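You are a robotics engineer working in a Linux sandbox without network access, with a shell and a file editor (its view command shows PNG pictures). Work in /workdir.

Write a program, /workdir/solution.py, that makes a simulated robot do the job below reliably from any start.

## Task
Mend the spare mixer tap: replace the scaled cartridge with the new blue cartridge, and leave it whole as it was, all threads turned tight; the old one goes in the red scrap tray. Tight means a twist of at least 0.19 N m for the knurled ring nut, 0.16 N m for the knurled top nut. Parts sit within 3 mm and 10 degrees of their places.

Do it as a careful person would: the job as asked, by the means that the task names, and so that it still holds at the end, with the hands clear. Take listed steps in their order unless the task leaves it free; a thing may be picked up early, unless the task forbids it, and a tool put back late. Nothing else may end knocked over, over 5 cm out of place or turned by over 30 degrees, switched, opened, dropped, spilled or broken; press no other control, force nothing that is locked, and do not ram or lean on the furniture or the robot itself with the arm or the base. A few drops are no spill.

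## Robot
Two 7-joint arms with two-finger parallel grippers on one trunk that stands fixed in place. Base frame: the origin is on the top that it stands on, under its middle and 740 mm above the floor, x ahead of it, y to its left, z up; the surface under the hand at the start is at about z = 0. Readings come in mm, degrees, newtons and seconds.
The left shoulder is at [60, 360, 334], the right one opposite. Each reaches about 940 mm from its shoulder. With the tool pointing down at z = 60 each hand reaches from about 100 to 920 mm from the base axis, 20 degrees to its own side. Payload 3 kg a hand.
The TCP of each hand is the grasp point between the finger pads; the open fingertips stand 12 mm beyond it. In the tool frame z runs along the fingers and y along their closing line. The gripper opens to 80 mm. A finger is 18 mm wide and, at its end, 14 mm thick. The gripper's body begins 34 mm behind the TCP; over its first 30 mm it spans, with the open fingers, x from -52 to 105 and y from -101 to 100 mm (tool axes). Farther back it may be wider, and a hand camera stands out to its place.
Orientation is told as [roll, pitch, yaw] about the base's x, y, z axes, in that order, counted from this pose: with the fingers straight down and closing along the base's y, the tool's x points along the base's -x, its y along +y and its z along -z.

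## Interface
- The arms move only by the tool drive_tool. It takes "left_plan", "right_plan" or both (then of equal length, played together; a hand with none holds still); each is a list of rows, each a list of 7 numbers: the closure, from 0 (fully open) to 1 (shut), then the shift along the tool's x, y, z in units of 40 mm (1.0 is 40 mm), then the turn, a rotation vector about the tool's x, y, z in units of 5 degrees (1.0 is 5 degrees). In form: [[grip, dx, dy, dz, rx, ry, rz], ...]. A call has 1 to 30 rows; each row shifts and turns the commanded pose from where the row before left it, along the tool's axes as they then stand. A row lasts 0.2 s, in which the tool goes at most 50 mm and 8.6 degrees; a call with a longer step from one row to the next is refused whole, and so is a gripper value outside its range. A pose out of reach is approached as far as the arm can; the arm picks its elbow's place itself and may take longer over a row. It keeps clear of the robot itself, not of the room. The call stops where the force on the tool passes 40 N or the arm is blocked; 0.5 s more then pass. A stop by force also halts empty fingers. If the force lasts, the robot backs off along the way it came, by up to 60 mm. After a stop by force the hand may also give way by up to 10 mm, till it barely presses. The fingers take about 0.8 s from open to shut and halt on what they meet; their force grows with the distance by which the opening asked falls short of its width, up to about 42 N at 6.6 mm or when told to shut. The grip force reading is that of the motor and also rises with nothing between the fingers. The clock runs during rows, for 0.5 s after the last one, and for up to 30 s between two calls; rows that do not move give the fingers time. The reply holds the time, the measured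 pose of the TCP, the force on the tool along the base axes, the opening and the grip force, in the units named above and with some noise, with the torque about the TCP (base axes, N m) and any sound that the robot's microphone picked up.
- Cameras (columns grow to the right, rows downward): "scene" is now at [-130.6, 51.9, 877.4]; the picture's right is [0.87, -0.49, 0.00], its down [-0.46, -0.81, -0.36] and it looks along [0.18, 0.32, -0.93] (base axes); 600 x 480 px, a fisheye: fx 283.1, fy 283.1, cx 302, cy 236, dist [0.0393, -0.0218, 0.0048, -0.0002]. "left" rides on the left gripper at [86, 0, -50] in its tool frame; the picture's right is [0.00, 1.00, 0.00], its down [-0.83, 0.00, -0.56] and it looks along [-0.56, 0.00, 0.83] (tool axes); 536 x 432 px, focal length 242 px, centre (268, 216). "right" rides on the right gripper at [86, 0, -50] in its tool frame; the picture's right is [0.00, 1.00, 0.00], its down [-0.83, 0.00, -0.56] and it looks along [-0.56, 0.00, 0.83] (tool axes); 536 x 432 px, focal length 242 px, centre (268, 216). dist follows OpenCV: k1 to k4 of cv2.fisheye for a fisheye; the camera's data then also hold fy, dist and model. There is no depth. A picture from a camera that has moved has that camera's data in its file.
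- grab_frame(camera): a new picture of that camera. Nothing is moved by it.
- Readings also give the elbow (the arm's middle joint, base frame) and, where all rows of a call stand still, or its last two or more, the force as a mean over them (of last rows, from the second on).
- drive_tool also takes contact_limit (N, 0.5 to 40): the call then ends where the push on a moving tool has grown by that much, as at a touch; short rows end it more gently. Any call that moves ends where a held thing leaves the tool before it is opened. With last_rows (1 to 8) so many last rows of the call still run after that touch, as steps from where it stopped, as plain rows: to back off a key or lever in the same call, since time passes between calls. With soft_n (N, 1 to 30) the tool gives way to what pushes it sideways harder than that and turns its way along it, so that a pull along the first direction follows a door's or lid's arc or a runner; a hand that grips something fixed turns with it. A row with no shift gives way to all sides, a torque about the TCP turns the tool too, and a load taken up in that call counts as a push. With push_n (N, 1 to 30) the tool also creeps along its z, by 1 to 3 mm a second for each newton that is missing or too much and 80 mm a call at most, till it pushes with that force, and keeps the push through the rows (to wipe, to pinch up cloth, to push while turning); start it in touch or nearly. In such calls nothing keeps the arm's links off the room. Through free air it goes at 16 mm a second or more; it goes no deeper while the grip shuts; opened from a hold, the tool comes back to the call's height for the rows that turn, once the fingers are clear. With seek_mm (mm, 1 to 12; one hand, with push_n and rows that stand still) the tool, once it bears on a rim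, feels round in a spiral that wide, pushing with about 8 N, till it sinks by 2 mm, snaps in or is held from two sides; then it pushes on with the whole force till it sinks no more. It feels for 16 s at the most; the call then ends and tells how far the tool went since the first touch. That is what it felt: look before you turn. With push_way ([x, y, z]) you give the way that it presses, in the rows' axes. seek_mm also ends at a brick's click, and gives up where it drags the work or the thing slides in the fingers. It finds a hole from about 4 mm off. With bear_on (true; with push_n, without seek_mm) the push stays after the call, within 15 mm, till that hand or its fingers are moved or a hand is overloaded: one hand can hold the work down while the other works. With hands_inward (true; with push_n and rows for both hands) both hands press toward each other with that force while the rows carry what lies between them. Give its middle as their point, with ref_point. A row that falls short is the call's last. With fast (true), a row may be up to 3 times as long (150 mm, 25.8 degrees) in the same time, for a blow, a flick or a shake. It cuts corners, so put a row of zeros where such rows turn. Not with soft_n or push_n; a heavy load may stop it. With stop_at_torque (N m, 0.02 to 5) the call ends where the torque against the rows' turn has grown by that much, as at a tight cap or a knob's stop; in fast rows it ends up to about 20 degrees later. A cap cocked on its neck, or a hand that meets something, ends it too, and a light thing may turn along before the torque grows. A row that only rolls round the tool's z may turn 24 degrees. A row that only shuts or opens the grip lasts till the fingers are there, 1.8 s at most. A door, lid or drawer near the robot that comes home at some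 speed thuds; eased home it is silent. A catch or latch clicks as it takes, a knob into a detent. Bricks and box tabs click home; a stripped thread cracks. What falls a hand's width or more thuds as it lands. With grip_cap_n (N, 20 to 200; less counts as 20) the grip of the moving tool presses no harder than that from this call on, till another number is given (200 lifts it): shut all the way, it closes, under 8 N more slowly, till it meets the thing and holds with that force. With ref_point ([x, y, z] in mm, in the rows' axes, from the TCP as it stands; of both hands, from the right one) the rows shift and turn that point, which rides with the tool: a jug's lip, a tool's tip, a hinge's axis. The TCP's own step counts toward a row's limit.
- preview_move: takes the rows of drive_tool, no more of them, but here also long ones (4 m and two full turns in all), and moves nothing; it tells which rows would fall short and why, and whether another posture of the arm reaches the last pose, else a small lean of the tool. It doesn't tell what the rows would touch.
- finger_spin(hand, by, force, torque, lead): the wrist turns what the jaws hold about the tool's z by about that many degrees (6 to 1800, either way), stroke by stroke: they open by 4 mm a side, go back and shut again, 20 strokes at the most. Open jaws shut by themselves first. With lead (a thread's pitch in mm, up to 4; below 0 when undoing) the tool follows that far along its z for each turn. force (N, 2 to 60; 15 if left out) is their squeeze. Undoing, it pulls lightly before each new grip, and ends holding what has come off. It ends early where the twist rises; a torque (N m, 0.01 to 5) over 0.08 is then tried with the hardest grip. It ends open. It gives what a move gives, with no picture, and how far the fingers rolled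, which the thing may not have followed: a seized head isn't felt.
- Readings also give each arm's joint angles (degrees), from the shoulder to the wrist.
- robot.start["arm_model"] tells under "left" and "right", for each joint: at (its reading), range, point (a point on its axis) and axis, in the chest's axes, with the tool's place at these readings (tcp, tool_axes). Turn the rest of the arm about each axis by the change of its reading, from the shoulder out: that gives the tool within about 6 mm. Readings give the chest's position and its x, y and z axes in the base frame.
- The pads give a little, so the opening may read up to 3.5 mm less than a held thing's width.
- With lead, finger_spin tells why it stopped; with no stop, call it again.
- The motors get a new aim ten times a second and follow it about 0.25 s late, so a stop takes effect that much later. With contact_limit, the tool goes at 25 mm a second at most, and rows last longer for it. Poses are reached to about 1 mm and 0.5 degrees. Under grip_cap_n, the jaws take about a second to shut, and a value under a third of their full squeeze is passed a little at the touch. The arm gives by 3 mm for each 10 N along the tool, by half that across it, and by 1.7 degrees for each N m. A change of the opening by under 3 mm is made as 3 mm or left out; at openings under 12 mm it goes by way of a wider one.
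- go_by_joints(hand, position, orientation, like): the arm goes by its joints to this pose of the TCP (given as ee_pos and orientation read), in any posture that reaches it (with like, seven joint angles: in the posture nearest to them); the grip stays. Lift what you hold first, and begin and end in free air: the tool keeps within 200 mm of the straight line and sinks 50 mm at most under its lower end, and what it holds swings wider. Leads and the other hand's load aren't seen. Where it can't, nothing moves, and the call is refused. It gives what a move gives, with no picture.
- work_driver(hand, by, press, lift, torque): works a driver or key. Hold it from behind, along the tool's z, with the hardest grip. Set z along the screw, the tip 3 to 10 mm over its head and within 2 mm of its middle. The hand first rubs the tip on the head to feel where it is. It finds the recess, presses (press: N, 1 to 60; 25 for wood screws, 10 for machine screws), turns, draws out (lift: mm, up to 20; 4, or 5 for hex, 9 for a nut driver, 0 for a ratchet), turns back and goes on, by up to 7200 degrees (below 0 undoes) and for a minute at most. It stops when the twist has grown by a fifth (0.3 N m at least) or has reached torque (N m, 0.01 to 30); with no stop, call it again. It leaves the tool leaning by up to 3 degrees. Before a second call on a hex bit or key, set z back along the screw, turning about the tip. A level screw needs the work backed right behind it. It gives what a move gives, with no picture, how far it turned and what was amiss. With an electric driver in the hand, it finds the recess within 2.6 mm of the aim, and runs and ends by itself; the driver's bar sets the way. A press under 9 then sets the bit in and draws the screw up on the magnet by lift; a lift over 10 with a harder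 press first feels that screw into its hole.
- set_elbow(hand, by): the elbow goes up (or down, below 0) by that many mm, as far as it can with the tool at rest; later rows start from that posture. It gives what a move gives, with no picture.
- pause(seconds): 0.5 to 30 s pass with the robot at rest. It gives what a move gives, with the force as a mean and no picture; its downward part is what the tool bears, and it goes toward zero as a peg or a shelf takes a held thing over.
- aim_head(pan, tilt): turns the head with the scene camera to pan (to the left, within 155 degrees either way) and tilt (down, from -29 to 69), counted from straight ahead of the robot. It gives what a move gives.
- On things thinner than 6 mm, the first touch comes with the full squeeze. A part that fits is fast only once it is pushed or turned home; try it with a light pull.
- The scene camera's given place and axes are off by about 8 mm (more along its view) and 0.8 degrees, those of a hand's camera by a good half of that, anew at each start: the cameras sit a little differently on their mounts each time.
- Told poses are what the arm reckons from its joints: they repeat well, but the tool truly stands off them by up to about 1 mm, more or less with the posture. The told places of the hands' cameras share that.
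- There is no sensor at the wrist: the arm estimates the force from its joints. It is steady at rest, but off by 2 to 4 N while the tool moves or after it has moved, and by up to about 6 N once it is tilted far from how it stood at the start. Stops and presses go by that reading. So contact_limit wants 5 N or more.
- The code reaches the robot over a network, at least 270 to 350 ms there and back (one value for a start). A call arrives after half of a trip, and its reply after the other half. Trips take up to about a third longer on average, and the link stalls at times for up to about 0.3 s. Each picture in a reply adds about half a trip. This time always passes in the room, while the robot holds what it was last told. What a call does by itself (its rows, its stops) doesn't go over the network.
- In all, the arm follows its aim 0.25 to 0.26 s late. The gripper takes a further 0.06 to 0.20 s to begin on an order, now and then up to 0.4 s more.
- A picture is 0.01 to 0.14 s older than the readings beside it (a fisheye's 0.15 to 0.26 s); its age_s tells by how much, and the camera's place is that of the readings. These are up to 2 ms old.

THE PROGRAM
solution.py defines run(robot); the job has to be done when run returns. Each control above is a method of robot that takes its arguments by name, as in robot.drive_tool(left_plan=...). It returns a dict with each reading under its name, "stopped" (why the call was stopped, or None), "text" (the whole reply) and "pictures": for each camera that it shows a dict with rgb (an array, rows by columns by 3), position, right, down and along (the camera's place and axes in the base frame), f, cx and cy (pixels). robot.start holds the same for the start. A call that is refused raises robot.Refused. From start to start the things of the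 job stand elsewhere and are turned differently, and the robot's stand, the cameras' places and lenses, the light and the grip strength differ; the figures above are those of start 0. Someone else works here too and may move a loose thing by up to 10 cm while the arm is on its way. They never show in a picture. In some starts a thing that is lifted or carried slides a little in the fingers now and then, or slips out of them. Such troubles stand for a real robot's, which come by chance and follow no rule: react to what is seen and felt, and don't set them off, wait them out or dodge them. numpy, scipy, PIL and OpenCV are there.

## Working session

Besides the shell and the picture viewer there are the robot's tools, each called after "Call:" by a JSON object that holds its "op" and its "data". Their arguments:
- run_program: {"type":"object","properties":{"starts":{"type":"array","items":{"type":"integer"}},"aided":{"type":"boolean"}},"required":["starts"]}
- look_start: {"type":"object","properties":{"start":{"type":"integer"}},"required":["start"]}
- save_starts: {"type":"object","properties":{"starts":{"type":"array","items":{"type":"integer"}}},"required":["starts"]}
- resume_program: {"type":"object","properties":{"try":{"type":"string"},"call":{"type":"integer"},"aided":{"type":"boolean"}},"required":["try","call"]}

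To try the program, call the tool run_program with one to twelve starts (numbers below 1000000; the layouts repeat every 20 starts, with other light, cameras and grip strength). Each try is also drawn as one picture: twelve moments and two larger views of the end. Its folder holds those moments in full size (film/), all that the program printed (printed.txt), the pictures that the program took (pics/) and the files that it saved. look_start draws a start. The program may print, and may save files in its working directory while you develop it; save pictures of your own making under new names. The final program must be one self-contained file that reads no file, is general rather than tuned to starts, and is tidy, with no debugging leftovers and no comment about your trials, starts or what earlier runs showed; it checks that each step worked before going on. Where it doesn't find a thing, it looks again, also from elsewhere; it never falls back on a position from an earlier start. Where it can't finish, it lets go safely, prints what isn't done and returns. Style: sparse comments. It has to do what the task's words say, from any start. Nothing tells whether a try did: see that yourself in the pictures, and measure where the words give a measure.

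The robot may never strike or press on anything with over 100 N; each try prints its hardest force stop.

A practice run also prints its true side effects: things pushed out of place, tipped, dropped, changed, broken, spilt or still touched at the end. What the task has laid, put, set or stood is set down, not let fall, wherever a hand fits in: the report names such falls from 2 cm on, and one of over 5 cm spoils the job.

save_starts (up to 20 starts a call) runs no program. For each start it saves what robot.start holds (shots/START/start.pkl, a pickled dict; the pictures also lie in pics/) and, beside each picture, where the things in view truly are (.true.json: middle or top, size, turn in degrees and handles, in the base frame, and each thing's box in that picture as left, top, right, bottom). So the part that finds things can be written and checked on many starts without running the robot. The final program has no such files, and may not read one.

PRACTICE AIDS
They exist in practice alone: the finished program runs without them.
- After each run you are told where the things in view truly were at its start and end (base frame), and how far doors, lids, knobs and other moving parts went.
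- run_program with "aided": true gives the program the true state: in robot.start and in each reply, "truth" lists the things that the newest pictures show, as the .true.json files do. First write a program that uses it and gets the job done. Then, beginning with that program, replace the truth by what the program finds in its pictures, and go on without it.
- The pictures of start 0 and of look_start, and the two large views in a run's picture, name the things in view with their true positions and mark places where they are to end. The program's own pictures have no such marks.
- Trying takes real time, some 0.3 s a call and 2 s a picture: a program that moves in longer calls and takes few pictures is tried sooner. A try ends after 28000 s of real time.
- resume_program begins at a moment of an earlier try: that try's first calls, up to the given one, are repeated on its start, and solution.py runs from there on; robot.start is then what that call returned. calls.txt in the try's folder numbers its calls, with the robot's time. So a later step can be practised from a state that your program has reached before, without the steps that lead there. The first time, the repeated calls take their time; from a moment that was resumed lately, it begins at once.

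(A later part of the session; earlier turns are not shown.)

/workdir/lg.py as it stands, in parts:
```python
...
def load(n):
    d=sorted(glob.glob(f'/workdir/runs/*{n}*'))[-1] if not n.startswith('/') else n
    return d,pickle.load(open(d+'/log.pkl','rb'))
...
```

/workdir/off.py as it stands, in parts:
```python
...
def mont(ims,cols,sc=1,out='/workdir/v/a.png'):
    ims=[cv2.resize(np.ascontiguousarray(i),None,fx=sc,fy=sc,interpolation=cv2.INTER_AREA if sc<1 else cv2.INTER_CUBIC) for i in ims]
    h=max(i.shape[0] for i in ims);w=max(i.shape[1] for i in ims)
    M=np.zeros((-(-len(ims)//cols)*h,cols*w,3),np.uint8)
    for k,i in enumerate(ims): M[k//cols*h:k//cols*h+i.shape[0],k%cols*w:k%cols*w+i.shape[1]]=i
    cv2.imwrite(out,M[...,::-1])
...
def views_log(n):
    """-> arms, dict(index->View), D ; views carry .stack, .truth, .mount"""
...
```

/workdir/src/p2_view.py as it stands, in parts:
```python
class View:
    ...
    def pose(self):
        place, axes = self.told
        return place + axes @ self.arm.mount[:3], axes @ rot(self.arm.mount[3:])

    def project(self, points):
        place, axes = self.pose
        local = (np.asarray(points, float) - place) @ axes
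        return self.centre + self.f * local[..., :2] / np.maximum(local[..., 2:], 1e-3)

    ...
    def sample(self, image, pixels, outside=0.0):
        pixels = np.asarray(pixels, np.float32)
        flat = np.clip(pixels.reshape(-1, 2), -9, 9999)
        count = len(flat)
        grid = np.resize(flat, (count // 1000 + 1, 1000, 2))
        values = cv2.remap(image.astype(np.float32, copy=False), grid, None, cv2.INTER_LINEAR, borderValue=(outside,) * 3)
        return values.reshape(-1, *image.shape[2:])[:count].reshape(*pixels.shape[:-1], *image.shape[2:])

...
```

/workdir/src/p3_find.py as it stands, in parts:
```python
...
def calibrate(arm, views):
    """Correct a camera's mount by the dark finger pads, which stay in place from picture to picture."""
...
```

```bash
cd /workdir && sed -n 1,345p src/p6_job.py
```

```text
class Workplace:
    """The two arms and what is known of the bench: looking round, and travelling over it."""

    PARKED = [-140, 15, 0, 110, 0, 55, 0]

    def __init__(self, robot):
        self.robot = robot
        self.left, self.right = self.arms = [Arm(robot, "left"), Arm(robot, "right")]
        self.left.pair = self.right.pair = self.arms
        self.worker = self.right
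        self.bench = Bench()
        self.nut = Part("top nut", [(12, 0), (11.6, 12.6)], 15, 14, 23.3, 143, 137.4, 133, 0)
        self.lever = Part("lever", [(18.5, 0), (18.6, 14.3), (17.3, 16.3)], 16.3, 14.5, 37.4, 143, 117, 117, 16,
                          [np.r_[BAR, BAR - Z * 6]])
        self.dome = Part("dome", [(25.7, 0), (25, 20.3), (13.8, 27)], 27, 22, 50.5, 107, 90.3, 89, 30)
        self.ring = Part("ring nut", [(23.2, 0), (23, 15), (13.3, 15.3)], 15, 14.5, 45.7, 104, 97, 92, 37)
        self.old, self.new = cartridge("old cartridge"), cartridge("new cartridge")

    def station(self, arm, azimuth, radius=430, z=400):
        arm.swing(at(arm.shoulder + heading(azimuth) * radius, z), azimuth, 25, 380)
        return arm.look()

    def park_left(self):
        self.left.swing(at(self.left.shoulder + heading(125) * 520, 380), 125, 0, 330)
        self.left.take_posture(self.PARKED)

    def use(self, arm):
        """Bring this arm out, with the other one out of its way."""
        left, right = self.arms
        if arm is left and self.worker is right:
            self.go(right, at(right.shoulder + heading(10) * 430, 400), 10)
            left.take_posture(left.posture(at(left.shoulder + heading(125) * 520, 380), 125))
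        elif arm is right and self.worker is left:
            self.park_left()
        self.worker = arm
        return arm

    def survey(self):
        left, right = self.arms
        views = [self.station(right, 10)] + [self.station(left, azimuth) for azimuth in (-40, 0, 35, 70)]
        self.park_left()
        views += [self.station(right, azimuth) for azimuth in (38, 66)]
        for arm in self.arms:
            calibrate(arm, views)
        rough, score = spot(views, "wood", 15, 58, 35, at([330, 100], 0), 300)
        azimuth = bearing(rough - right.shoulder)
        right.swing(at(right.shoulder + heading(55) * 500, 300), azimuth - 85, 0, 300)
        close = []
        for twist in (-175, -90, 0, 88):
            right.swing(at(rough, 230), azimuth - twist, 0, 230)
            close.append(right.look())
        tap = find_tap(close, rough)
        if tap is None:
            raise Failed("the tap was not found")
        self.tap = refine(self.arms, views + close, tap)
        self.axis, self.spout = at(self.tap, 0), self.tap[3]
        self.azimuth = bearing(self.axis - right.shoulder)
        views += close
        for view in views:
            self.bench.carve(view)
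        rough, red = spot(views, "red", 10, 55, 35)
        self.tray, a = locate(views, TRAY, "red", [np.r_[rough, yaw] for yaw in (0, 45, 90, 135)], [10, 10, 0, 30], (10, 6, 3, 2))
        rough, blue = spot(views, "blue", 25, 17, 22)
        self.new.pose, b = locate(views, CARTRIDGE_TOP, "blue", [np.r_[rough, 0]], [8, 8, 0, 0], (6, 4, 2))
        note("survey", score, red, a, blue, b)
        for name, pieces in (("tap", placed(TAP, self.tap)), ("tray", placed(TRAY, self.tray)),
                             (self.new.name, placed(self.new.pieces, self.new.pose))):
            self.bench.put(name, pieces)
            self.bench.explain(pieces, 25)
        self.bench.put("spindle", placed([drum(26, 0, 148), box(0, 100, -14, 14, 0, 130)], self.tap))

    def lack(self, arm, poses, margin):
        """How much higher the hand and its load must go to pass through these poses."""
        points = hand_points(arm.opening)
        if arm.load:
            points = np.r_[points, arm.load.carried()]
        points = np.concatenate([points @ R.T + p for p, R in poses])
        return max(0.0, 15 - self.bench.room(points, margin), 85 - points[:, 2].min())

    def straighten(self, arm):
        """Bring an elbow that has strayed sideways back over the arm's line."""
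        elbow = arm.chain(arm.q)[3][3] - arm.shoulder
        if abs(np.cross(heading(bearing(arm.p - arm.shoulder)), elbow)[2]) < 50:
            return
        for _ in range(4):
            goal = arm.posture(arm.aim_p, arm.yaw, arm.lean, spare=2)
            if goal is None:
                return
            lack = self.lack(arm, [arm.chain(q)[:2] for q in np.linspace(arm.q, goal, 15)], 25)
            if not lack:
                try:
                    return arm.take_posture(goal)
                except self.robot.Refused:
                    lack = 40
            arm.move(arm.aim_p + Z * min(lack + 20, 120))

    def course(self, arm, p, yaw, lean):
        """Poses that lead to a goal over all that stands on the bench and clear of the robot, or None."""
        if arm.posture(p, yaw, lean) is None:
            return None
        along, first = arm.route(p, yaw, lean), arm.route(p, yaw, lean, 0)
        routes = sorted([along, first], key=len) + [arm.route(p, yaw, lean, share) for share in (1, 0.5)]
        for poses in routes:
            need = ndimage.maximum_filter1d([pose[0][2] + self.lack(arm, [pose], 20) for pose in poses], 3)
            heights = np.minimum(np.maximum.accumulate(need), np.maximum.accumulate(need[::-1])[::-1])
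            poses = [(at(place, z), R) for (place, R), z in zip(poses, heights)] + [(p, tool(yaw, lean))]
            if arm.can(poses):
                return poses
        return None

    def reaches(self, arm, p, yaw, lean=0.0):
        return self.course(arm, p, yaw, lean) is not None

    def go(self, arm, p, yaw, lean=0.0):
        if gap(arm.aim_p, p) < 3 and abs(wrap(arm.yaw - yaw)) + abs(arm.lean - lean) < 3 and arm.move(p, yaw, lean):
            return
        for _ in range(4):
            self.straighten(arm)
            poses = self.course(arm, p, yaw, lean)
            if poses and arm.follow(poses[:-1]):
                self.straighten(arm)
                if arm.follow(poses[-1:]):
                    return
            note("go", str(poses is None), _extra(arm.reply)[:150])
            outward = heading(bearing(arm.p - arm.shoulder)) * np.clip(540 - gap(arm.p, arm.shoulder), -50, 50)
            arm.move(arm.aim_p + Z * (20 + self.lack(arm, [(arm.aim_p + outward, arm.aim_R)], 20)))
            arm.move(arm.aim_p + outward)
        raise Failed("the arm did not get where it was sent")

    def views_of(self, place, count=2):
        """Pictures of a place with the camera as nearly straight above it as can be."""
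        arm = self.worker
        if not arm.load:
            arm = self.use(self.right if gap(place, self.right.shoulder) < 790 else self.left)
            arm.open(80)
        views, used = [], []
        azimuth = bearing(place[:3] - arm.shoulder)
        for z, lean in ((150, 0), (200, 0), (170, 35), (240, 35), (300, 20)):
            lean = arm.lean if arm.load else lean
            for twist in (0, -90, 80, -45, 40, -170, -130):
                yaw = azimuth - twist
                p = at(place[:3] - tool(yaw, lean) @ View.PLACE, z)
                if all(abs(wrap(yaw - other)) > 35 for other in used) and len(views) < count:
                    if not self.lack(arm, [(p, tool(yaw, lean))], 10) and self.reaches(arm, p, yaw, lean):
                        self.go(arm, p, yaw, lean)
                        views.append(arm.look())
                        used.append(yaw)
        return views


class Handler(Workplace):
    """Finding loose parts, picking them up and standing them down."""

    def mark(self, part, pose):
        part.pose = pose
        self.bench.put(part.name, [] if pose is None else placed(part.pieces, pose))

    def spy(self, views, part, reach=125):
        """The pose of an upright part within reach of where it was last, or None."""
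        near = part.pose
        grid, score = roundness(views, part.rims, near, reach)
        score -= 0.15 * (self.bench.under(grid, part.rims[0][0] * 0.6, part.name) > near[2])
        peaks = np.argwhere(score == ndimage.maximum_filter(score, 15))
        found = []
        for i, j in sorted(peaks, key=lambda peak: -score[tuple(peak)])[:4]:
            pose, share = locate(views, part.outline, None, [np.r_[grid[i, j], near[2:4]]], [3, 3, 0, 0], (6, 4, 2))
            blue = max(view.sample(colour(view, "blue"), view.project(drum(10, 30, 33) + pose[:3])).mean() for view in views)
            if (blue > 0.3) == (part is self.new):
                found.append((share + score[i, j], pose, share))
        found.sort(key=lambda entry: -entry[0])
        note("spy", part, views, found)
        if not found or found[0][0] < 0.65:
            return None
        pose = found[0][1]
        if part is self.lever:
            pose[3], share = bar_angle(views, pose, range(0, 360, 5))
            note("bar", part, views, pose, share)
        return pose

    def search(self, part):
        """Find a part from above: where it was last, and then round about."""
        views = []
        for shift, count, reach in (([0, 0], 2, 125), ([0, 120], 1, 170), ([0, -120], 1, 170), ([110, 0], 1, 220), ([-110, 0], 1, 220)):
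            views += self.views_of(part.pose[:3] + at(shift, 0), count)
            pose = self.spy(views, part, reach) if views else None
            if pose is not None:
                if gap(pose, part.pose) > 30:
                    self.mark(part, pose)
                    views = self.views_of(pose) or views
                    pose = self.spy(views, part, 10)
                    if pose is None:
                        continue
                if part is self.new:
                    pose[3] = lug_angle(views, pose)
                    note("lug", part, views, pose, 0)
                part.sure, part.grasp = True, None
                return self.mark(part, pose)
        raise Failed(f"the {part.name} was not found")

    def grasps(self, arm, p, part, yaws, leans=(0,), margins=(20, 15, 10, 5)):
        """The yaws and leans in which the open hand has room at p, the roomiest and most upright first."""
        points, options = hand_points(part.width + 16), []
        azimuth = bearing(p - arm.shoulder)
        for lean in leans:
            for yaw in yaws:
                hand = points @ tool(yaw, lean).T + p
                margin = next((m for m in margins if self.bench.room(hand, m, part.name) > 5), 0)
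                if margin and arm.posture(p, yaw, lean) is not None:
                    options.append((margin - 0.5 * abs(lean) - 0.02 * abs(wrap(yaw - azimuth)), yaw, lean))
        return sorted(options, reverse=True)

    def goals(self, arm, part, turn, lean):
        """Poses of the tool, turned and leant so against a part, that put it where it belongs; the best first."""
        if part is self.old:
            spots = sorted(([x, y, 0] for x in (-26, -13, 0, 13, 26) for y in (-16, 0, 16)), key=np.linalg.norm)
            for margin in (20, 10, 5):
                for p in spots @ rot(Z * self.tray[3]).T + at(self.tray, 4 + part.grip):
                    if self.bench.under(p, 25) <= 25:
                        for _, yaw, _ in self.grasps(arm, p, part, range(0, 360, 20), [lean], [margin])[:6]:
                            yield p, yaw
            return
        p = at(self.axis, part.rest + part.grip)
        yaws = {self.lever: [self.spout + turn], self.new: [self.spout + 90 + turn]}.get(part, [])
        if part is not self.lever:
            yaws += [bearing(p - arm.shoulder) - twist for twist in (92, 2, -45, 45, -90, 135, -135, 180)]
        for yaw in yaws:
            if arm.posture(p, yaw, lean) is not None:
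                yield p, yaw

    def choose_grasp(self, part):
        """The arm, yaw and lean with which a part can be taken and brought where it belongs."""
        p, facing = part.pose[:3] + Z * part.grip, part.pose[3]
        turns = np.arange(0, 360, 10)
        if part is self.lever:
            turns = turns[np.abs(wrap(turns, 180)) <= 40]
        for arm in (self.right, self.left):
            options = self.grasps(arm, p, part, facing + turns, (0, 15, -15, 30, -30, 40))
            if part is self.new:
                keyed = lambda yaw, lean: arm.posture(at(self.axis, 120), self.spout + 90 + yaw - facing, lean) is not None
                options = sorted(((worth + 7 * keyed(yaw, lean), yaw, lean) for worth, yaw, lean in options), reverse=True)
            if part.grasp and part.grasp[0] is arm:
                options = self.grasps(arm, p, part, [part.grasp[1]], [part.grasp[2]]) + options
            goals = {}
            for _, yaw, lean in options[:60]:
                key = (lean, yaw if part is self.lever else 0)
                if key not in goals:
                    goals[key] = next(self.goals(arm, part, yaw - facing, lean), None)
                if goals[key] and self.reaches(self.use(arm), p, yaw, lean):
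                    return arm, yaw, lean
        raise Failed(f"the {part.name} cannot be reached")

    def shut(self, arm, part, force=200):
        arm.drive(arm.jaws(0), grip_cap_n=force)
        return abs(arm.opening - part.width) < 2.5

    def hold(self, arm, part, pose):
        """Note that the arm holds the part that stood in this pose."""
        part.offset, part.turn = arm.R.T @ (pose[:3] - arm.p) * [1, 0, 1], arm.R.T @ rot(Z * pose[3])
        arm.load, part.sure = part, False
        self.mark(part, None)
        note("hold", part, arm)

    def seize(self, arm, part, yaw, lean):
        """Come down on a part, take hold and lift it a little; false where it was not there to be held."""
        p, above = part.pose[:3] + Z * part.grip, arm.aim_p
        if not arm.feel(p + Z * 3, 5, 9):
            arm.settle(p, yaw, lean)
            if self.shut(arm, part):
                self.hold(arm, part, part.pose)
                if arm.feel(p + Z * 25, 5, 25):
                    raise Failed(f"the {part.name} is stuck")
                return True
            arm.open(min(arm.opening + 20, 80) if arm.opening > part.width else part.width + 16)
        arm.move(above)
        return False

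    def take(self, part):
        """Pick a part up from the bench, after a last look at it; gives the arm that holds it."""
        for _ in range(6):
            if not part.sure:
                self.search(part)
            arm, yaw, lean = self.choose_grasp(part)
            arm.open(part.width + 16)
            self.go(arm, part.pose[:3] + Z * (part.grip + 60), yaw, lean)
            seen = self.spy([arm.look()], part)
            if seen is not None:
                off, turned = gap(seen, part.pose), abs(wrap(seen[3] - part.pose[3]))
                if off > 2 or turned > 4 or not part.grasp:
                    self.mark(part, seen)
                if off < 6 and turned < 8 and self.seize(arm, part, yaw, lean):
                    return arm
            part.sure = False
        raise Failed(f"the {part.name} could not be picked up")

    def free_place(self, arm, part, lean=0.0):
        """The tool's pose that stands a part on a free place of the bench, as near the tap as can be."""
        bench = self.bench
        free = bench.heights(part.width / 2 + 5, part.name)[::2, ::2] == 0
        places = bench.xy[::2, ::2][free]
        cost = np.linalg.norm(places - self.axis[:2], axis=1)
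        cost += 3 * np.maximum(215 - np.linalg.norm(places - self.left.shoulder[:2], axis=1), 0)
        reach = np.linalg.norm(places - arm.shoulder[:2], axis=1)
        cost += 9 * np.maximum((430 if arm is self.right else 300) - reach, 0) + 9 * np.maximum(reach - 730, 0)
        toward = (places - arm.shoulder[:2]) / reach[:, None]
        cost += 3 * np.maximum(130 - np.abs(toward @ [-arm.shoulder[1], arm.shoulder[0]]), 0)
        cost[places[:, 0] > 570] = np.inf
        order = np.argsort(cost)[:900]
        places, cost = np.c_[places[order], np.full(len(order), part.grip)], cost[order]
        yaws = np.arange(0, 360, 15)
        costs = np.full((len(yaws), len(places)), np.inf)
        for row, yaw in zip(costs, yaws):
            hand, foot = (places[:, None] + points @ tool(yaw, lean).T for points in (hand_points(part.width + 16), part.carried()))
            for margin in (8, 15, 25):
                fits = (bench.room(hand, margin, part.name) > 5) & (bench.under(foot, min(margin + 4, 18), part.name).max(1) == 0)
                row[fits] = cost[fits] - 3 * margin
        for _ in range(200):
            row, column = np.unravel_index(costs.argmin(), costs.shape)
            if not np.isfinite(costs[row, column]):
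                break
            p, yaw = places[column], yaws[row]
            if self.reaches(arm, p, yaw, lean):
                return p, yaw
            costs[np.ix_(np.abs(wrap(yaws - yaw)) < 20, np.linalg.norm(places - p, axis=1) < 22)] = np.inf
        raise Failed(f"there is no room for the {part.name}")

    def share_out(self):
        """Choose a place on the bench for each part that comes off, the largest first."""
        self.bench.put("scrap", placed([box(-45, 45, -35, 35, 0, 78)], self.tray))
        self.places = {}
        for part in (self.lever, self.dome, self.ring, self.nut):
            p, yaw = self.places[part] = self.free_place(self.right, part)
            fingers = box(-10, 10, -part.width / 2 - 22, part.width / 2 + 22, 0, 1)
            self.bench.put(f"place of {part.name}", placed(part.pieces + [fingers], np.r_[at(p, 0), yaw]))
        self.bench.put("scrap", [])

    def set_down(self, arm, part, p, yaw):
        """Stand the held part down from above p and let go; false where something else was in the way."""
        lean, above = arm.lean, arm.aim_p
        note("carry", part, arm)
        if arm.feel(p + Z * 14, 5, 9) or not arm.feel(p - Z * 7, 1.5):
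            arm.move(above)
            return False
        note("down", part, arm, p)
```

```bash
cd /workdir && sed -n 345,660p src/p6_job.py; cat src/dev1.py src/dev2.py src/x4.py off.py hm.py
```

```text
        note("down", part, arm, p)
        arm.open(part.width + 14)
        self.mark(part, np.r_[at(arm.p + arm.R @ part.offset, p[2] - part.grip), bearing(arm.R @ part.turn[:, 0])])
        part.grasp = (arm, yaw, lean)
        arm.move(p + Z * 60, yaw, lean)
        seen = self.spy([arm.look()], part, 15)
        part.sure = seen is not None and gap(seen, part.pose) < 6
        return True

    def lay_aside(self, arm, part):
        self.bench.put(f"place of {part.name}", [])
        for attempt in range(3):
            p, yaw = self.places.pop(part, None) or self.free_place(arm, part, arm.lean)
            self.go(arm, p + Z * 60, yaw, arm.lean)
            if self.set_down(arm, part, p, yaw):
                return part.sure or self.search(part)
            self.bench.put(f"in the way of {part.name} {attempt}", [drum(40, 0, 80) + at(p, 0)])
        raise Failed(f"the {part.name} could not be set down")


class Mender(Handler):
    """The work at the tap. A hand's twist is its turn from the line of its arm; it grows as a nut is tightened."""

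    STROKE, TIGHT_END, LOOSE_END = 264.0, 92.0, -172.0

    def over_tap(self, opening, twist=None):
        arm = self.use(self.right)
        if gap(arm.aim_p, self.axis) > 5 or abs(arm.lean) > 1:
            self.go(arm, at(self.axis, 175), self.azimuth - (self.TIGHT_END if twist is None else twist))
        else:
            arm.move(at(self.axis, max(175, arm.aim_p[2])))
        arm.drive(arm.jaws(opening) + (arm.roll(twist - self.twist()) if twist is not None else []))
        return arm

    def twist(self):
        return wrap(self.azimuth - self.right.yaw + 40) - 40

    def standing(self, part, press=7):
        """How high above its seat the fingertips feel a part on the tap, or None where it is not there."""
        arm, home = self.over_tap(part.probe), part.seat + part.height + 12 + self.level
        if not arm.feel(at(self.axis, home + 6), 5, 9) and not arm.feel(at(self.axis, home - 4), 1.2, 7):
            arm.move(at(self.axis, 175))
            return None
        if press > 7:
            arm.feel(at(self.axis, home - 14), 1.5, press)
            note("press", part, arm)
        height = arm.p[2] - home
        note("standing", part.name, height)
        arm.move(at(self.axis, 175))
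        return height

    def feel_tap(self):
        """Find the tap's axis by gripping the top nut from two sides, and its height by touching it."""
        nut, self.level = self.nut, 0.0
        arm = self.over_tap(nut.width + 14, self.TIGHT_END - 90)
        for twist in (self.TIGHT_END - 90, self.TIGHT_END):
            arm.move(at(self.axis, 160))
            arm.move(arm.aim_p, self.azimuth - twist)
            arm.settle(at(self.axis, nut.seat + nut.grip + 0.5), self.azimuth - twist)
            if not self.shut(arm, nut):
                raise Failed("the top nut was missed")
            arm.drive(arm.still(4))
            across = arm.R[:, 1] * [1, 1, 0]
            self.axis = self.axis + across * (across @ (arm.p - self.axis))
            arm.open(nut.width + 14)
        self.level = self.standing(nut) or 0.0
        note("axis", self.axis - self.tap[:3])

    def regrip(self, part, z, twist, force=200):
        """Let go of a part on the tap, turn the hand to this twist and take hold again."""
        arm = self.right
        rows = arm.jaws(part.width + 12) + arm.rows([(at(self.axis, z), tool(arm.yaw))]) + arm.roll(twist - self.twist())
        arm.settle(at(self.axis, z), self.azimuth - twist, 0, rows)
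        if not self.shut(arm, part, force):
            raise Failed(f"the {part.name} was missed")

    def unscrew(self, part, strokes):
        """Undo a nut; from so many strokes on, try with a light pull whether it has come off."""
        pitch, z = (1.0, 147.3) if part is self.nut else (1.5, 110.8)
        advance = pitch * self.STROKE / 360
        arm = self.over_tap(part.width + 12, self.TIGHT_END)
        for stroke in range(1, 12):
            self.regrip(part, z, self.TIGHT_END)
            arm.drive(arm.roll(-self.STROKE, -advance) + arm.still(2))
            if stroke >= strokes:
                before = arm.p[2]
                arm.drive(arm.rows([(arm.aim_p + Z * 3, arm.aim_R)]) + arm.still(3))
                if arm.p[2] - before > 2.0 and not arm.feel(arm.aim_p + Z * 14, 4, 10):
                    return self.hold(arm, part, np.r_[arm.p - Z * part.grip, 0])
            z = min(z + advance, part.rest + part.grip) if part is self.nut else z
        raise Failed(f"the {part.name} does not come off")

    def lift_off(self, part):
        """Take hold of a part that lies loose or is pushed onto the tap, and draw it up."""
        part.pose = np.r_[at(self.axis, part.seat), self.spout + 90 * (part is not self.lever)]
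        if part in (self.lever, self.dome):
            yaw, lean = self.spout if part is self.lever else self.azimuth - self.TIGHT_END, 0
            arm = self.use(self.right)
        else:
            arm, yaw, lean = self.choose_grasp(part)
        self.go(arm, at(self.axis, 175), yaw, lean)
        arm.open(part.width + 14)
        if not self.seize(arm, part, yaw, lean):
            raise Failed(f"the {part.name} was missed")

    def clear_tap(self, arm, part):
        arm.move(at(arm.aim_p, part.grip + (118 if part in (self.old, self.new) else 158)))
        if arm is self.right and abs(arm.lean) < 1 and self.twist() < -100:
            arm.drive(arm.roll(-40 - self.twist()))

    def fell_on_tap(self, part):
        """After a drop: true where the part is on the tap, else it is looked for."""
        note("dropped", part, self.worker)
        if gap(part.pose, self.axis) < 12 and self.standing(part) is not None:
            return True
        self.search(part)
        return False

    def remove(self, part, strokes=0):
        """Take a part off the tap and stand it on the bench."""
        for _ in range(4):
            try:
                if part in (self.nut, self.ring):
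                    self.unscrew(part, strokes)
                else:
                    self.lift_off(part)
                self.clear_tap(self.worker, part)
                return self.lay_aside(self.worker, part)
            except Dropped:
                strokes = 1
                if not self.fell_on_tap(part):
                    return
        raise Failed(f"the {part.name} keeps slipping")

    def find_tray(self, views):
        """Correct the tray's pose by new pictures; true where it has stayed in its place."""
        rough, score = spot(views, "red", 10, 55, 35, self.tray, 130)
        starts = [self.tray] + [np.r_[rough, yaw] for yaw in (0, 45, 90, 135)]
        pose, share = locate(views, TRAY, "red", starts, [10, 10, 0, 30], (10, 6, 3, 2))
        note("tray", views, pose, self.tray, score, share)
        stayed = gap(pose, self.tray) < 10
        if share > 0.15:
            self.tray = pose
            self.bench.put("tray", placed(TRAY, pose))
        return stayed and share > 0.15

    def bin_old(self, arm):
        old = self.old
        for _ in range(4):
            goal = next((goal for goal in islice(self.goals(arm, old, 0, arm.lean), 80) if self.reaches(arm, *goal, arm.lean)), None)
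            if goal is None:
                self.lay_aside(arm, old)
                arm = self.take(old)
                continue
            p, yaw = goal
            self.go(arm, p + Z * 80, yaw, arm.lean)
            if self.find_tray([arm.look()]) and self.set_down(arm, old, p, yaw):
                return
            self.find_tray(self.views_of(self.tray))
        raise Failed("the old cartridge could not be put in the tray")

    def scrap(self):
        """Draw the old cartridge out and stand it in the tray."""
        inside = True
        for _ in range(4):
            try:
                if inside:
                    self.lift_off(self.old)
                    self.clear_tap(self.worker, self.old)
                else:
                    self.take(self.old)
                return self.bin_old(self.worker)
            except Dropped:
                inside = self.fell_on_tap(self.old)
        raise Failed("the old cartridge keeps slipping")

    def lower(self, arm, part):
        """Lower the held part till it touches; gives how high above its rest it is then."""
        arm.feel(at(arm.aim_p, part.rest + part.grip - 3.5), 2, 7)
        note("lower", part, arm)
        return arm.p[2] - part.grip - part.rest

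    def fit_on(self, arm, part):
        """Put the held part on the tap and let go; false, with the part still held, where it does not go on."""
        turn, lean = arm.yaw - bearing(arm.aim_R @ part.turn[:, 0]), arm.lean
        yaw = next((yaw for p, yaw in self.goals(arm, part, turn, lean) if self.reaches(arm, p, yaw, lean)), None)
        if yaw is None:
            return False
        above = at(self.axis, 113 if part is self.new else 155) - tool(yaw, lean) @ part.offset
        self.go(arm, above + Z * 3, yaw, lean)
        arm.settle(above, yaw, lean)
        note("carry", part, arm)
        height = self.lower(arm, part)
        for _ in range(3):
            if height < 2 or part is self.new and height < 22:
                break
            arm.push(arm.still(2), 8, seek_mm=5)
            note("seek", part, arm)
            arm.move(arm.aim_p + Z)
            height, before = self.lower(arm, part), height
            if before - height < 1.5:
                break
        for twiddle in (4, -4, 8, -8) if part is self.lever else ():
            if 9 < height < 22:
                arm.move(arm.aim_p + Z * 2, yaw + twiddle)
                height = self.lower(arm, part)
        if height > max(part.entry - part.rest - 3, 0) * (part is not self.lever) + 9 * (part is self.lever):
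            arm.move(above + Z * 3)
            return False
        part.pose = np.r_[at(self.axis, part.rest + height), arm.yaw - turn]
        arm.open(part.width + 12)
        arm.move(at(arm.aim_p, 175))
        return True

    def seat_cartridge(self):
        """Turn the cartridge, where its lug lies on the tap's rim, till it drops into the slot."""
        new = self.new
        for attempt in range(4):
            height = self.standing(new)
            if height is None or height < 3:
                return height is not None
            new.pose = np.r_[at(self.axis, new.seat + height), new.pose[3]]
            if attempt:
                new.pose[3] = lug_angle(self.views_of(self.axis), new.pose)
            turn = wrap(self.spout + 90 - new.pose[3])
            arm = self.over_tap(new.width + 12, turn / 2 - 40)
            self.regrip(new, new.pose[2] + new.grip, turn / 2 - 40)
            for twiddle in (0, 11, -11, 22, -22, 33, -33):
                arm.move(at(self.axis, new.pose[2] + new.grip + 2.5))
                arm.drive(arm.roll(twiddle - turn / 2 - 40 - self.twist()))
                if self.lower(arm, new) < 5:
                    break
            arm.open(new.width + 12)
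        return False

    def screw(self, part):
        """Run a nut down briskly, then slowly till the wrist feels that it is tight."""
        pitch, strokes, angle, lowest, force, torque = (1.0, 5, 264, 147.3, 200, 0.21) if part is self.nut else (1.5, 4, 240, 111.8, 28, 0.27)
        arm, idle, z = self.over_tap(part.width + 12), [], part.rest + part.grip
        for stroke in range(strokes):
            self.regrip(part, z, self.LOOSE_END, force)
            if stroke == 0:
                arm.move(arm.aim_p - Z * 1.5)
            arm.drive(arm.roll(angle, pitch * angle / 360) + arm.still(4))
            idle.append(arm.torque[2])
            z = max(z - pitch * angle / 360, lowest)
        for _ in range(4):
            self.regrip(part, lowest, self.LOOSE_END, force)
            while self.twist() < self.TIGHT_END - 10:
                angle = min(self.TIGHT_END - self.twist(), 130)
                arm.drive(arm.roll(angle, pitch * angle / 360, 5), stop_at_torque=torque + 0.05)
                arm.drive(arm.roll(2) + arm.still(6))
                note("torque", part.name, arm.torque[2], np.round(idle, 2), round(self.twist()))
                if arm.torque[2] - np.median(idle) > torque:
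                    arm.open(part.width + 12)
                    return True
        arm.open(part.width + 12)
        return False

    def make_fast(self, part):
        """Bring a part that lies on the tap home, and feel whether it is."""
        if part is self.new:
            return self.seat_cartridge()
        if part in (self.nut, self.ring) and not self.screw(part):
            return False
        height = self.standing(part, 28 if part is self.dome else 7)
        return height is not None and height < 2

    def install(self, part):
        for _ in range(5):
            try:
                arm = self.take(part)
                if not self.fit_on(arm, part):
                    self.lay_aside(arm, part)
                    continue
            except Dropped:
                if not self.fell_on_tap(part):
                    continue
            if self.make_fast(part):
                return self.mark(part, None)
            self.remove(part, 1)
        raise Failed(f"the {part.name} did not go on")

    def mend(self):
        self.survey()
        self.share_out()
        self.feel_tap()
        self.remove(self.nut, 5)
        self.remove(self.lever)
        spindle = placed([drum(26, 0, 143)], self.tap)
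        self.bench.put("spindle", spindle)
        self.remove(self.dome)
        self.remove(self.ring, 4)
        self.bench.put("spindle", [])
        self.scrap()
        self.install(self.new)
        self.bench.put("spindle", spindle)
        for part in (self.ring, self.dome, self.lever):
            self.install(part)
        self.bench.put("spindle", placed([drum(26, 0, 148), box(0, 100, -14, 14, 0, 130)], self.tap))
        self.install(self.nut)
        self.over_tap(80)
        self.right.move(at(self.axis, 230))
        self.right.look()


def run(robot):
    try:
        Mender(robot).mend()
    except Failed as trouble:
        print("Not done:", trouble)


import pickle, sys, traceback
np.set_printoptions(suppress=True, precision=2, linewidth=200)
NAMES = ('blue cartridge', 'lever', 'dome', 'top nut', 'ring nut', 'scaled', 'red scrap tray', 'old cartridge')
class Rec:
    def __init__(s, robot):
        s.r, s.start, s.Refused, s.log = robot, robot.start, robot.Refused, []
    def __getattr__(s, name):
        fn = getattr(s.r, name)
        def call(**kw):
            f, st = sys._getframe(1), []
            while f and f.f_code.co_name != 'run':
                n = f.f_code.co_name
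                if 'part' in f.f_locals and hasattr(f.f_locals['part'], 'name'): n += ':' + f.f_locals['part'].name
                st.append(n); f = f.f_back
            e = dict(call=name, kw=kw, stack=st[::-1]); s.log.append(e)
            r = fn(**kw)
            e['reply'] = {k: v for k, v in r.items() if k != 'pictures'}
            if name == 'grab_frame':
                p = dict(r['pictures'][kw['camera']]); p['rgb'] = cv2.imencode('.png', np.asarray(p['rgb']))[1]; e['pic'] = p
                e['mount'] = JOB[0].arms[kw['camera'] == 'right'].mount.copy()
            return r
        return call
JOB = []
_init, _run = Mender.__init__, run
def _new(self, robot):
    JOB.append(self); _init(self, robot)
Mender.__init__ = _new
def run(robot):
    rec = Rec(robot)
    try:
        _run(rec)
    except Exception:
        print(traceback.format_exc()[-900:])
    j = JOB[0]
    pickle.dump(dict(log=rec.log, start={k: v for k, v in robot.start.items() if k != 'pictures'},
                     state={k: getattr(j, k, None) for k in ('tap', 'axis', 'tray')}, heights=j.bench.heights(1)), open('log.pkl', 'wb'))


TN = {'top nut': 'knurled top nut', 'lever': 'loose chrome lever', 'dome': 'chrome dome', 'ring nut': 'knurled ring nut', 'old cartridge': 'scaled cartridge', 'new cartridge': 'blue cartridge'}
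NOTES = []
def _truth(name):
    for e in reversed(JOB[0].robot.log):
        if e['call'] == 'grab_frame':
            return next((t for t in e['reply'].get('truth', []) if t['name'] == name), None)
def _foot(part):
    t = _truth(TN[part.name])
    if not t: return None
    c = np.array(t['centre'], float)
    if part.name == 'lever': c -= heading(t['yaw'] + 180) * 40
    if 'cartridge' in part.name: c -= heading(t['yaw'] - 90) * 1.5
    return c, t['yaw'], t['tilt']
def _extra(r): return ' | '.join(l for l in r['text'].split('\n') if l and not l.startswith(('left_', 'right_', 'chest', 'head', 'clock', 'left joints', 'right joints', 'stops so')))
def note(kind, *a):
    f = lambda x: np.round(np.array(x, float), 1)
    if kind == 'spy':
        part, views, found = a; t = _foot(part)
        s = f"{part.name} v{len(views)} " + ' '.join(f"{e[0]:.2f}({e[2]:.2f})" + (f"e{f((e[1][:2] - t[0][:2]))}" if t else '') for e in found[:2]) + (f" moved{gap(t[0], part.pose):.0f} tilt{t[2]}" if t else ' notruth')
    elif kind in ('bar', 'lug'):
        part, views, pose, share = a; t = _foot(part)
        s = f"{pose[3]:.0f} err {wrap(pose[3] - t[1] - (180 if kind == 'bar' else -90)) if t else 999:.0f} {share:.2f}"
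    elif kind in ('hold', 'carry', 'dropped'):
        part, arm = a; txt = _extra(arm.reply) if kind == 'dropped' else ''
        View(JOB[0].robot.grab_frame(camera=arm.side)["pictures"][arm.side], arm); t = _foot(part)
        s = f"{part.name} {arm.side[0]} at{f(arm.p)} lean{arm.lean:.0f} w{arm.opening:.1f} " + (f"inhand{f(arm.R.T @ (t[0] - arm.p))} tilt{t[2]} " if t else '') + txt
    elif kind == 'down':
        part, arm, p = a; s = f"{part.name} {arm.p[2] - p[2]:.1f}"
    elif kind in ('lower', 'seek', 'press'):
        part, arm = a; s = f"{part.name} h{arm.p[2] - part.grip - part.rest:.1f} d{f(arm.p[:2] - JOB[0].axis[:2])} F{f(arm.force)} " + (_extra(arm.reply) if kind != 'lower' else '')
    elif kind == 'tray':
        views, pose, old, score, share = a; t = _truth('red scrap tray') or _truth('mend scrap')
        s = f"v{len(views)} shift{gap(pose, old):.0f} err{f(pose[:2] - t['centre'][:2]) if t else ''} {score:.2f} {share:.2f}"
    else:
        s = ' '.join(str(np.round(x, 2)) if not isinstance(x, str) else x for x in a)
    NOTES.append(f"{len(JOB[0].robot.log)} {kind} {s}")
    open('notes.txt', 'w').write('\n'.join(NOTES) + '\n')


def _station(self, arm, azimuth, radius=430, z=400):
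    arm.swing(at(arm.shoulder + heading(azimuth) * radius, z), azimuth, 25, 380)
    v = arm.look()
    arm.move(arm.aim_p + arm.aim_R[:, 1] * 35)
    arm.look()
    return v
Workplace.station = _station
Mender.mend = Workplace.survey
"""offline helpers"""
import pickle,glob,json,sys,time,os
import numpy as np,cv2
exec(''.join(open(f).read() for f in sorted(glob.glob('/workdir/src/p[0-9]*.py'))))
def loadpic(f):
    j=json.load(open(f[:-4]+'.json')); j['rgb']=cv2.imread(f)[...,::-1].copy(); return j
class Rb: pass
def arms_of(start,d):
    r=Rb(); r.start=dict(start); r.start['pictures']={s:loadpic(f'{d}/pics/000_{s}.png') for s in ('left','right')}
    A={s:Arm(r,s) for s in ('left','right')}
    for a in A.values(): a.pair=list(A.values())
    return A
def survey(d):
    D=pickle.load(open(d+'/data.pkl','rb')); A=arms_of(D['start'],d); V=[]
    for s in D['shots']:
        [a.read(s['reply']) for a in A.values()]; v=View(s['pic'],A[s['side']]); v.tag=s['tag']; v.reply=s['reply']; V.append(v)
    return A,V,D['truth']
SURV=sorted(glob.glob('/workdir/runs/019_*')+glob.glob('/workdir/runs/020_*'))
def mont(ims,cols,sc=1,out='/workdir/v/a.png'):
    ims=[cv2.resize(np.ascontiguousarray(i),None,fx=sc,fy=sc,interpolation=cv2.INTER_AREA if sc<1 else cv2.INTER_CUBIC) for i in ims]
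    h=max(i.shape[0] for i in ims);w=max(i.shape[1] for i in ims)
    M=np.zeros((-(-len(ims)//cols)*h,cols*w,3),np.uint8)
    for k,i in enumerate(ims): M[k//cols*h:k//cols*h+i.shape[0],k%cols*w:k%cols*w+i.shape[1]]=i
    cv2.imwrite(out,M[...,::-1])
def draw(v,pieces,sc=3,box_=None,col=(0,255,0),im=None,pad=25):
    e,s,w,n=trace(v,pieces,2)
    if im is None: im=cv2.resize(v.rgb,None,fx=sc,fy=sc,interpolation=cv2.INTER_CUBIC)
    for p in w: cv2.circle(im,tuple(np.round((p+0.5)*sc-0.5).astype(int)),1 if sc>3 else 0,col,-1)
    if box_ is None: return im
    c=(w.min(0)+w.max(0))/2 if len(w) else v.size/2
    return cv2.getRectSubPix(im,(box_[0]*sc,box_[1]*sc),tuple(map(float,c*sc)))
import lg
def views_log(n):
    """-> arms, dict(index->View), D ; views carry .stack, .truth, .mount"""
    d,D=lg.load(n); A=arms_of(D['start'],d); V={}
    for i,e in enumerate(D['log']):
        r=e.get('reply')
        if not r: continue
        if 'left_ee_pos' in r:
            for a in A.values(): a.read(r)
        if 'pic' in e:
            p=dict(e['pic']); p['rgb']=cv2.imdecode(p['rgb'],1)
            v=View(p,A[e['kw']['camera']]); v.stack='/'.join(e['stack']); v.truth={t['name']:t for t in r.get('truth',[])}; v.mount=e['mount']; v.i=i
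            V[i]=v; v.arm.mount=e['mount']
    return A,V,D
from off import *
ims=[]
for n in sys.argv[1:]:
    d,D=lg.load(n); H=D['heights']; im=cv2.applyColorMap(np.clip(H*255/300,0,255).astype(np.uint8),cv2.COLORMAP_TURBO)[...,::-1].copy(); im[H==0]=255
    ims.append(im[::-1,::-1][:,20:-30])
    
ims+=[cv2.resize(cv2.imread(lg.load(n)[0]+'/film/'+sorted(os.listdir(lg.load(n)[0]+'/film'))[2])[:,60:580,::-1],(234,180)) for n in sys.argv[1:]]
mont(ims,len(sys.argv)-1,1.7)
```

```bash
cd /workdir && cat lg.py ed.py mk.sh; ls runs | tail -20; nproc; cat > t4.py <<'E'
from off import *
ims=[]
for n in ['028_start68','028_start42']:
    A,V,D=views_log(n); V=list(V.values())
    ims+=[v.rgb for v in V[:14:2]]+[cv2.imread(lg.load(n)[0]+'/pics/000_scene.png')[24:456,32:568,::-1]]
mont(ims,4,0.7)
E
python t4.py
```

```text
"""lg.py RUNDIR [from to] [filter]: compact call log"""
import sys,pickle,glob,numpy as np,re
np.set_printoptions(suppress=True,precision=1,linewidth=200)
def load(n):
    d=sorted(glob.glob(f'/workdir/runs/*{n}*'))[-1] if not n.startswith('/') else n
    return d,pickle.load(open(d+'/log.pkl','rb'))
SH={'blue cartridge':'new','loose chrome lever':'lev','chrome dome':'dome','knurled top nut':'nut','red scrap tray':'tray','knurled ring nut':'ring'}
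def short(n):
    return SH.get(n) or ('ring' if 'ring' in n and 'nut' in n else 'old' if 'cartridge' in n else None)
def extra(r): return ' | '.join(l for l in r['text'].split('\n') if l and not l.startswith(('left_','right_','chest','head','clock','left joints','right joints','stops so')))
def line(i,e,tr=True):
    r=e.get('reply',{}); st='/'.join(s for s in e['stack'] if s not in('mend','drive','<listcomp>','<genexpr>','call'))[-62:]
    if e['call']=='grab_frame':
        return f"{i} LOOK {st} "+(' '.join(f"{short(t['name'])}{np.array(t['centre']).astype(int)}y{t['yaw']:.0f}t{t['tilt']}" for t in r.get('truth',[]) if short(t['name']) and 'centre' in t) if tr else '')
    if e['call']=='preview_move': return f"{i} prev {st} {'NO' if 'fall short' in r['text'] else 'ok'}"
    s='left' if 'left_plan' in e['kw'] or e['kw'].get('hand')=='left' else 'right'
    if 'clock' not in r: return f"{i} {e['call']} {st} refused"
    g=lambda k:np.array(r[f'{s}_{k}'])
    return f"{i} {r['clock']:.0f}s {s[0]} {st} {g('ee_pos')} y{g('orientation')[2]:.0f} w{g('opening'):.1f} F{np.round(g('wrist_force')).astype(int)} T{g('torque')[2]:.2f} {'STOP ' if r['stopped'] else ''}{extra(r)[:110]}"
if __name__=='__main__':
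    d,D=load(sys.argv[1]); L=D['log']
    a,b=(int(sys.argv[2]),int(sys.argv[3])) if len(sys.argv)>3 else (-12,0)
    if a<0: a,b=len(L)+a,len(L)+b
    for i in range(max(a,0),min(b,len(L))):
        l=line(i,L[i])
        if len(sys.argv)<5 or re.search(sys.argv[4],l): print(l)
def sub(f,a,b):
    f='/workdir/src/'+f; s=open(f).read(); assert s.count(a)==1,(f,a,s.count(a)); open(f,'w').write(s.replace(a,b))
def cut(f,a,b,new):
    f='/workdir/src/'+f; s=open(f).read(); assert s.count(a)==1,(f,a,s.count(a)); i=s.index(a); j=s.index(b,i+1); open(f,'w').write(s[:i]+new+s[j:])
#!/bin/bash
cd /workdir/src; cat "$@" > ../solution.py; python3 -m py_compile ../solution.py && wc -l ../solution.py
025_start42
025_start43
025_start47
025_start51
025_start58
026_start42
026_start43
027_start42
027_start60
027_start64
027_start65
027_start66
027_start67
027_start68
027_start70
028_start42
028_start43
028_start56
028_start60
028_start68
2
```

View /workdir/v/a.png

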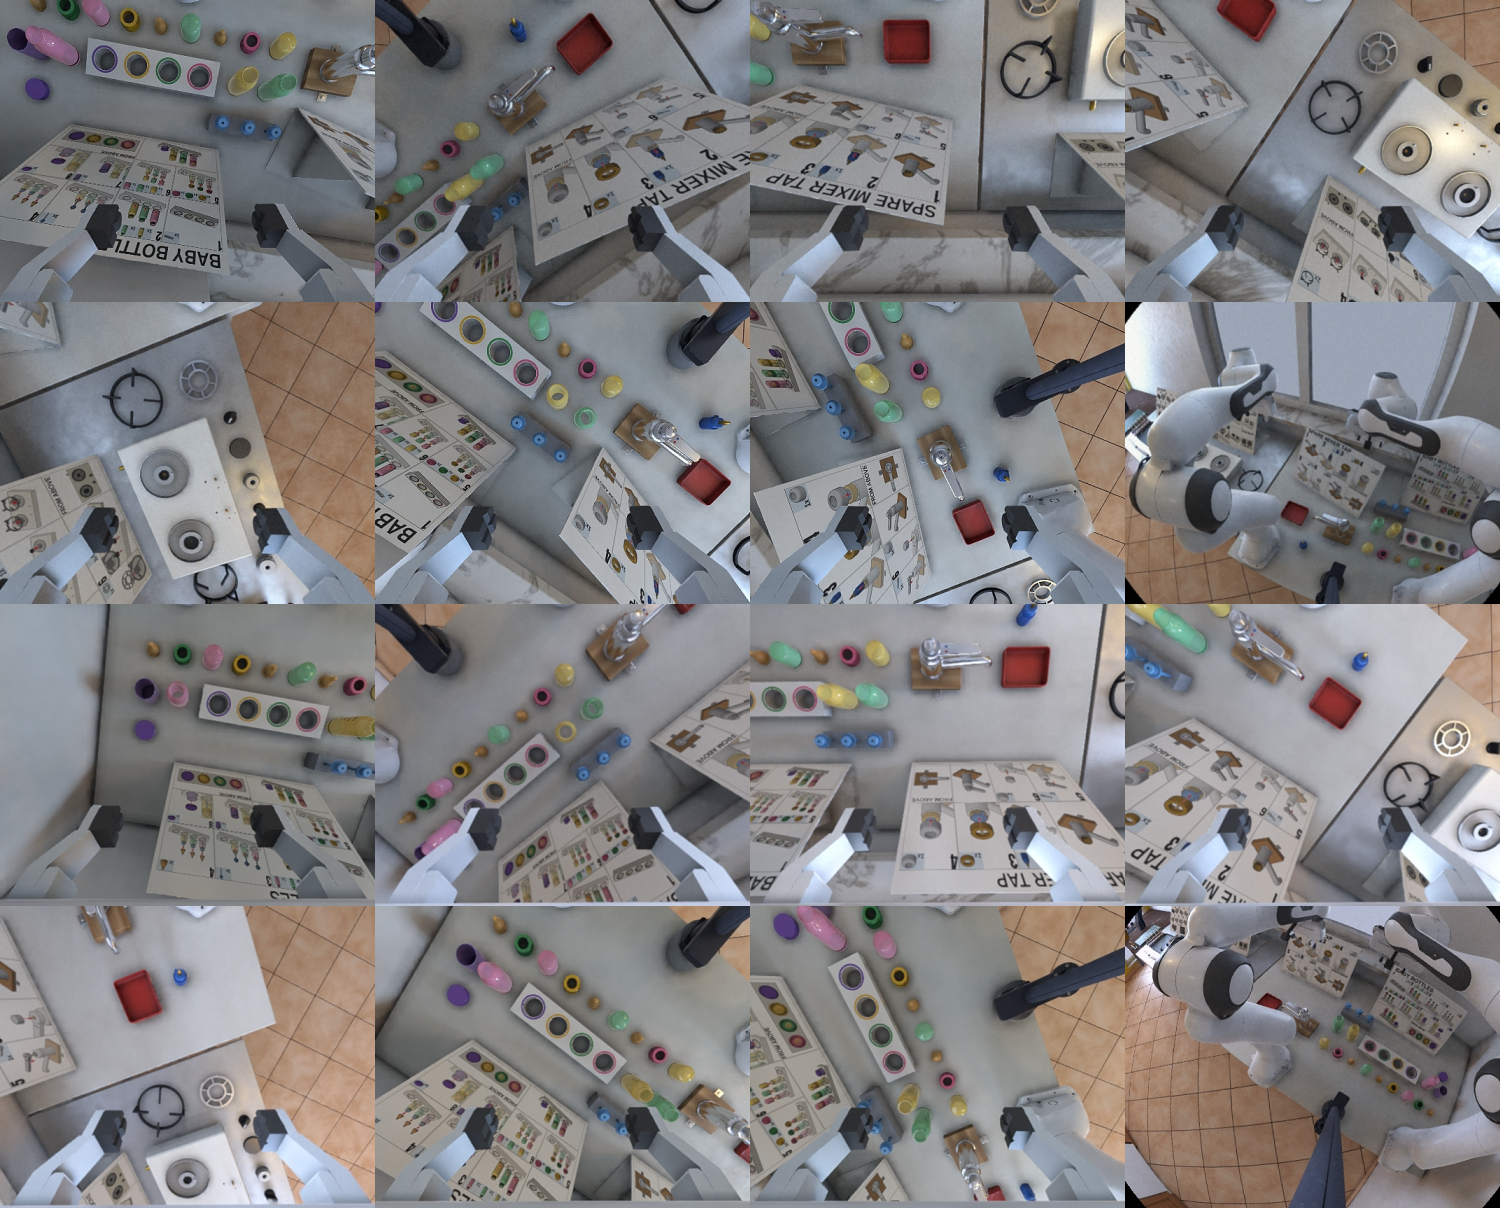

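```bash
cd /workdir && cat > t5.py <<'E'
from off import *
def cloud(first, second):
    (a, axes), (b, _) = first.pose, second.pose
    base = np.linalg.norm(b - a)
    right = (b - a) / base
    down = np.cross(axes[:, 2], right); down /= np.linalg.norm(down)
    level = np.array([right, down, np.cross(right, down)])
    rays = np.dstack([(np.indices(first.size).T - first.centre) / first.f, np.ones(first.size[::-1])]) @ level
    pics, clear = [], []
    for view in (first, second):
        pixels = view.project(view.pose[0] + rays * 100)
        rgb = view.sample(view.log, pixels)
        pics.append(cv2.copyMakeBorder(np.clip((rgb - np.median(rgb)) * 90 + 150, 0, 255).astype(np.uint8), 0, 0, 64, 0, cv2.BORDER_CONSTANT))
        clear.append(view.sample(view.clear, pixels) > 0.99)
    matcher = cv2.StereoSGBM_create(0, 64, 5, 600, 2400, 1, 31, 15, 80, 1)
    shift = matcher.compute(*pics)[:, 64:] / 16
    slope = np.abs(cv2.Sobel(cv2.GaussianBlur(pics[0][:, 64:].astype(np.float32), (0, 0), 1), cv2.CV_32F, 1, 0)).max(2) / 8
    good = (shift > 5) & (slope > 2.0) & (cv2.erode((clear[0] & clear[1]).astype(np.uint8), np.ones((9, 9))) > 0)
    good &= np.indices(shift.shape)[1] - shift > 6
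    pts = a + rays * (first.f * base / np.maximum(shift, 1))[..., None]
    return pts, good
if __name__=='__main__':
  ims=[]
  for n in sys.argv[1:]:
    A,V,D=views_log(n); V=list(V.values())
    for a in A.values(): calibrate(a,V[:14:2])
    t=time.time()
    for v,w in zip(V[:14:2],V[1:14:2]):
        pts,good=cloud(v,w)
        im=cv2.applyColorMap(np.clip((pts[...,2]+30)*255/330,0,255).astype(np.uint8),cv2.COLORMAP_TURBO)[...,::-1].copy()
        im[~good]=(v.rgb[~good]*0.4+150).astype(np.uint8); ims.append(im)
    print(time.time()-t); ims.append(v.rgb*0)
  mont(ims,4,0.7)
E
python t5.py 028_start68 028_start42
```

```text
0.6577355861663818
0.6415326595306396
```

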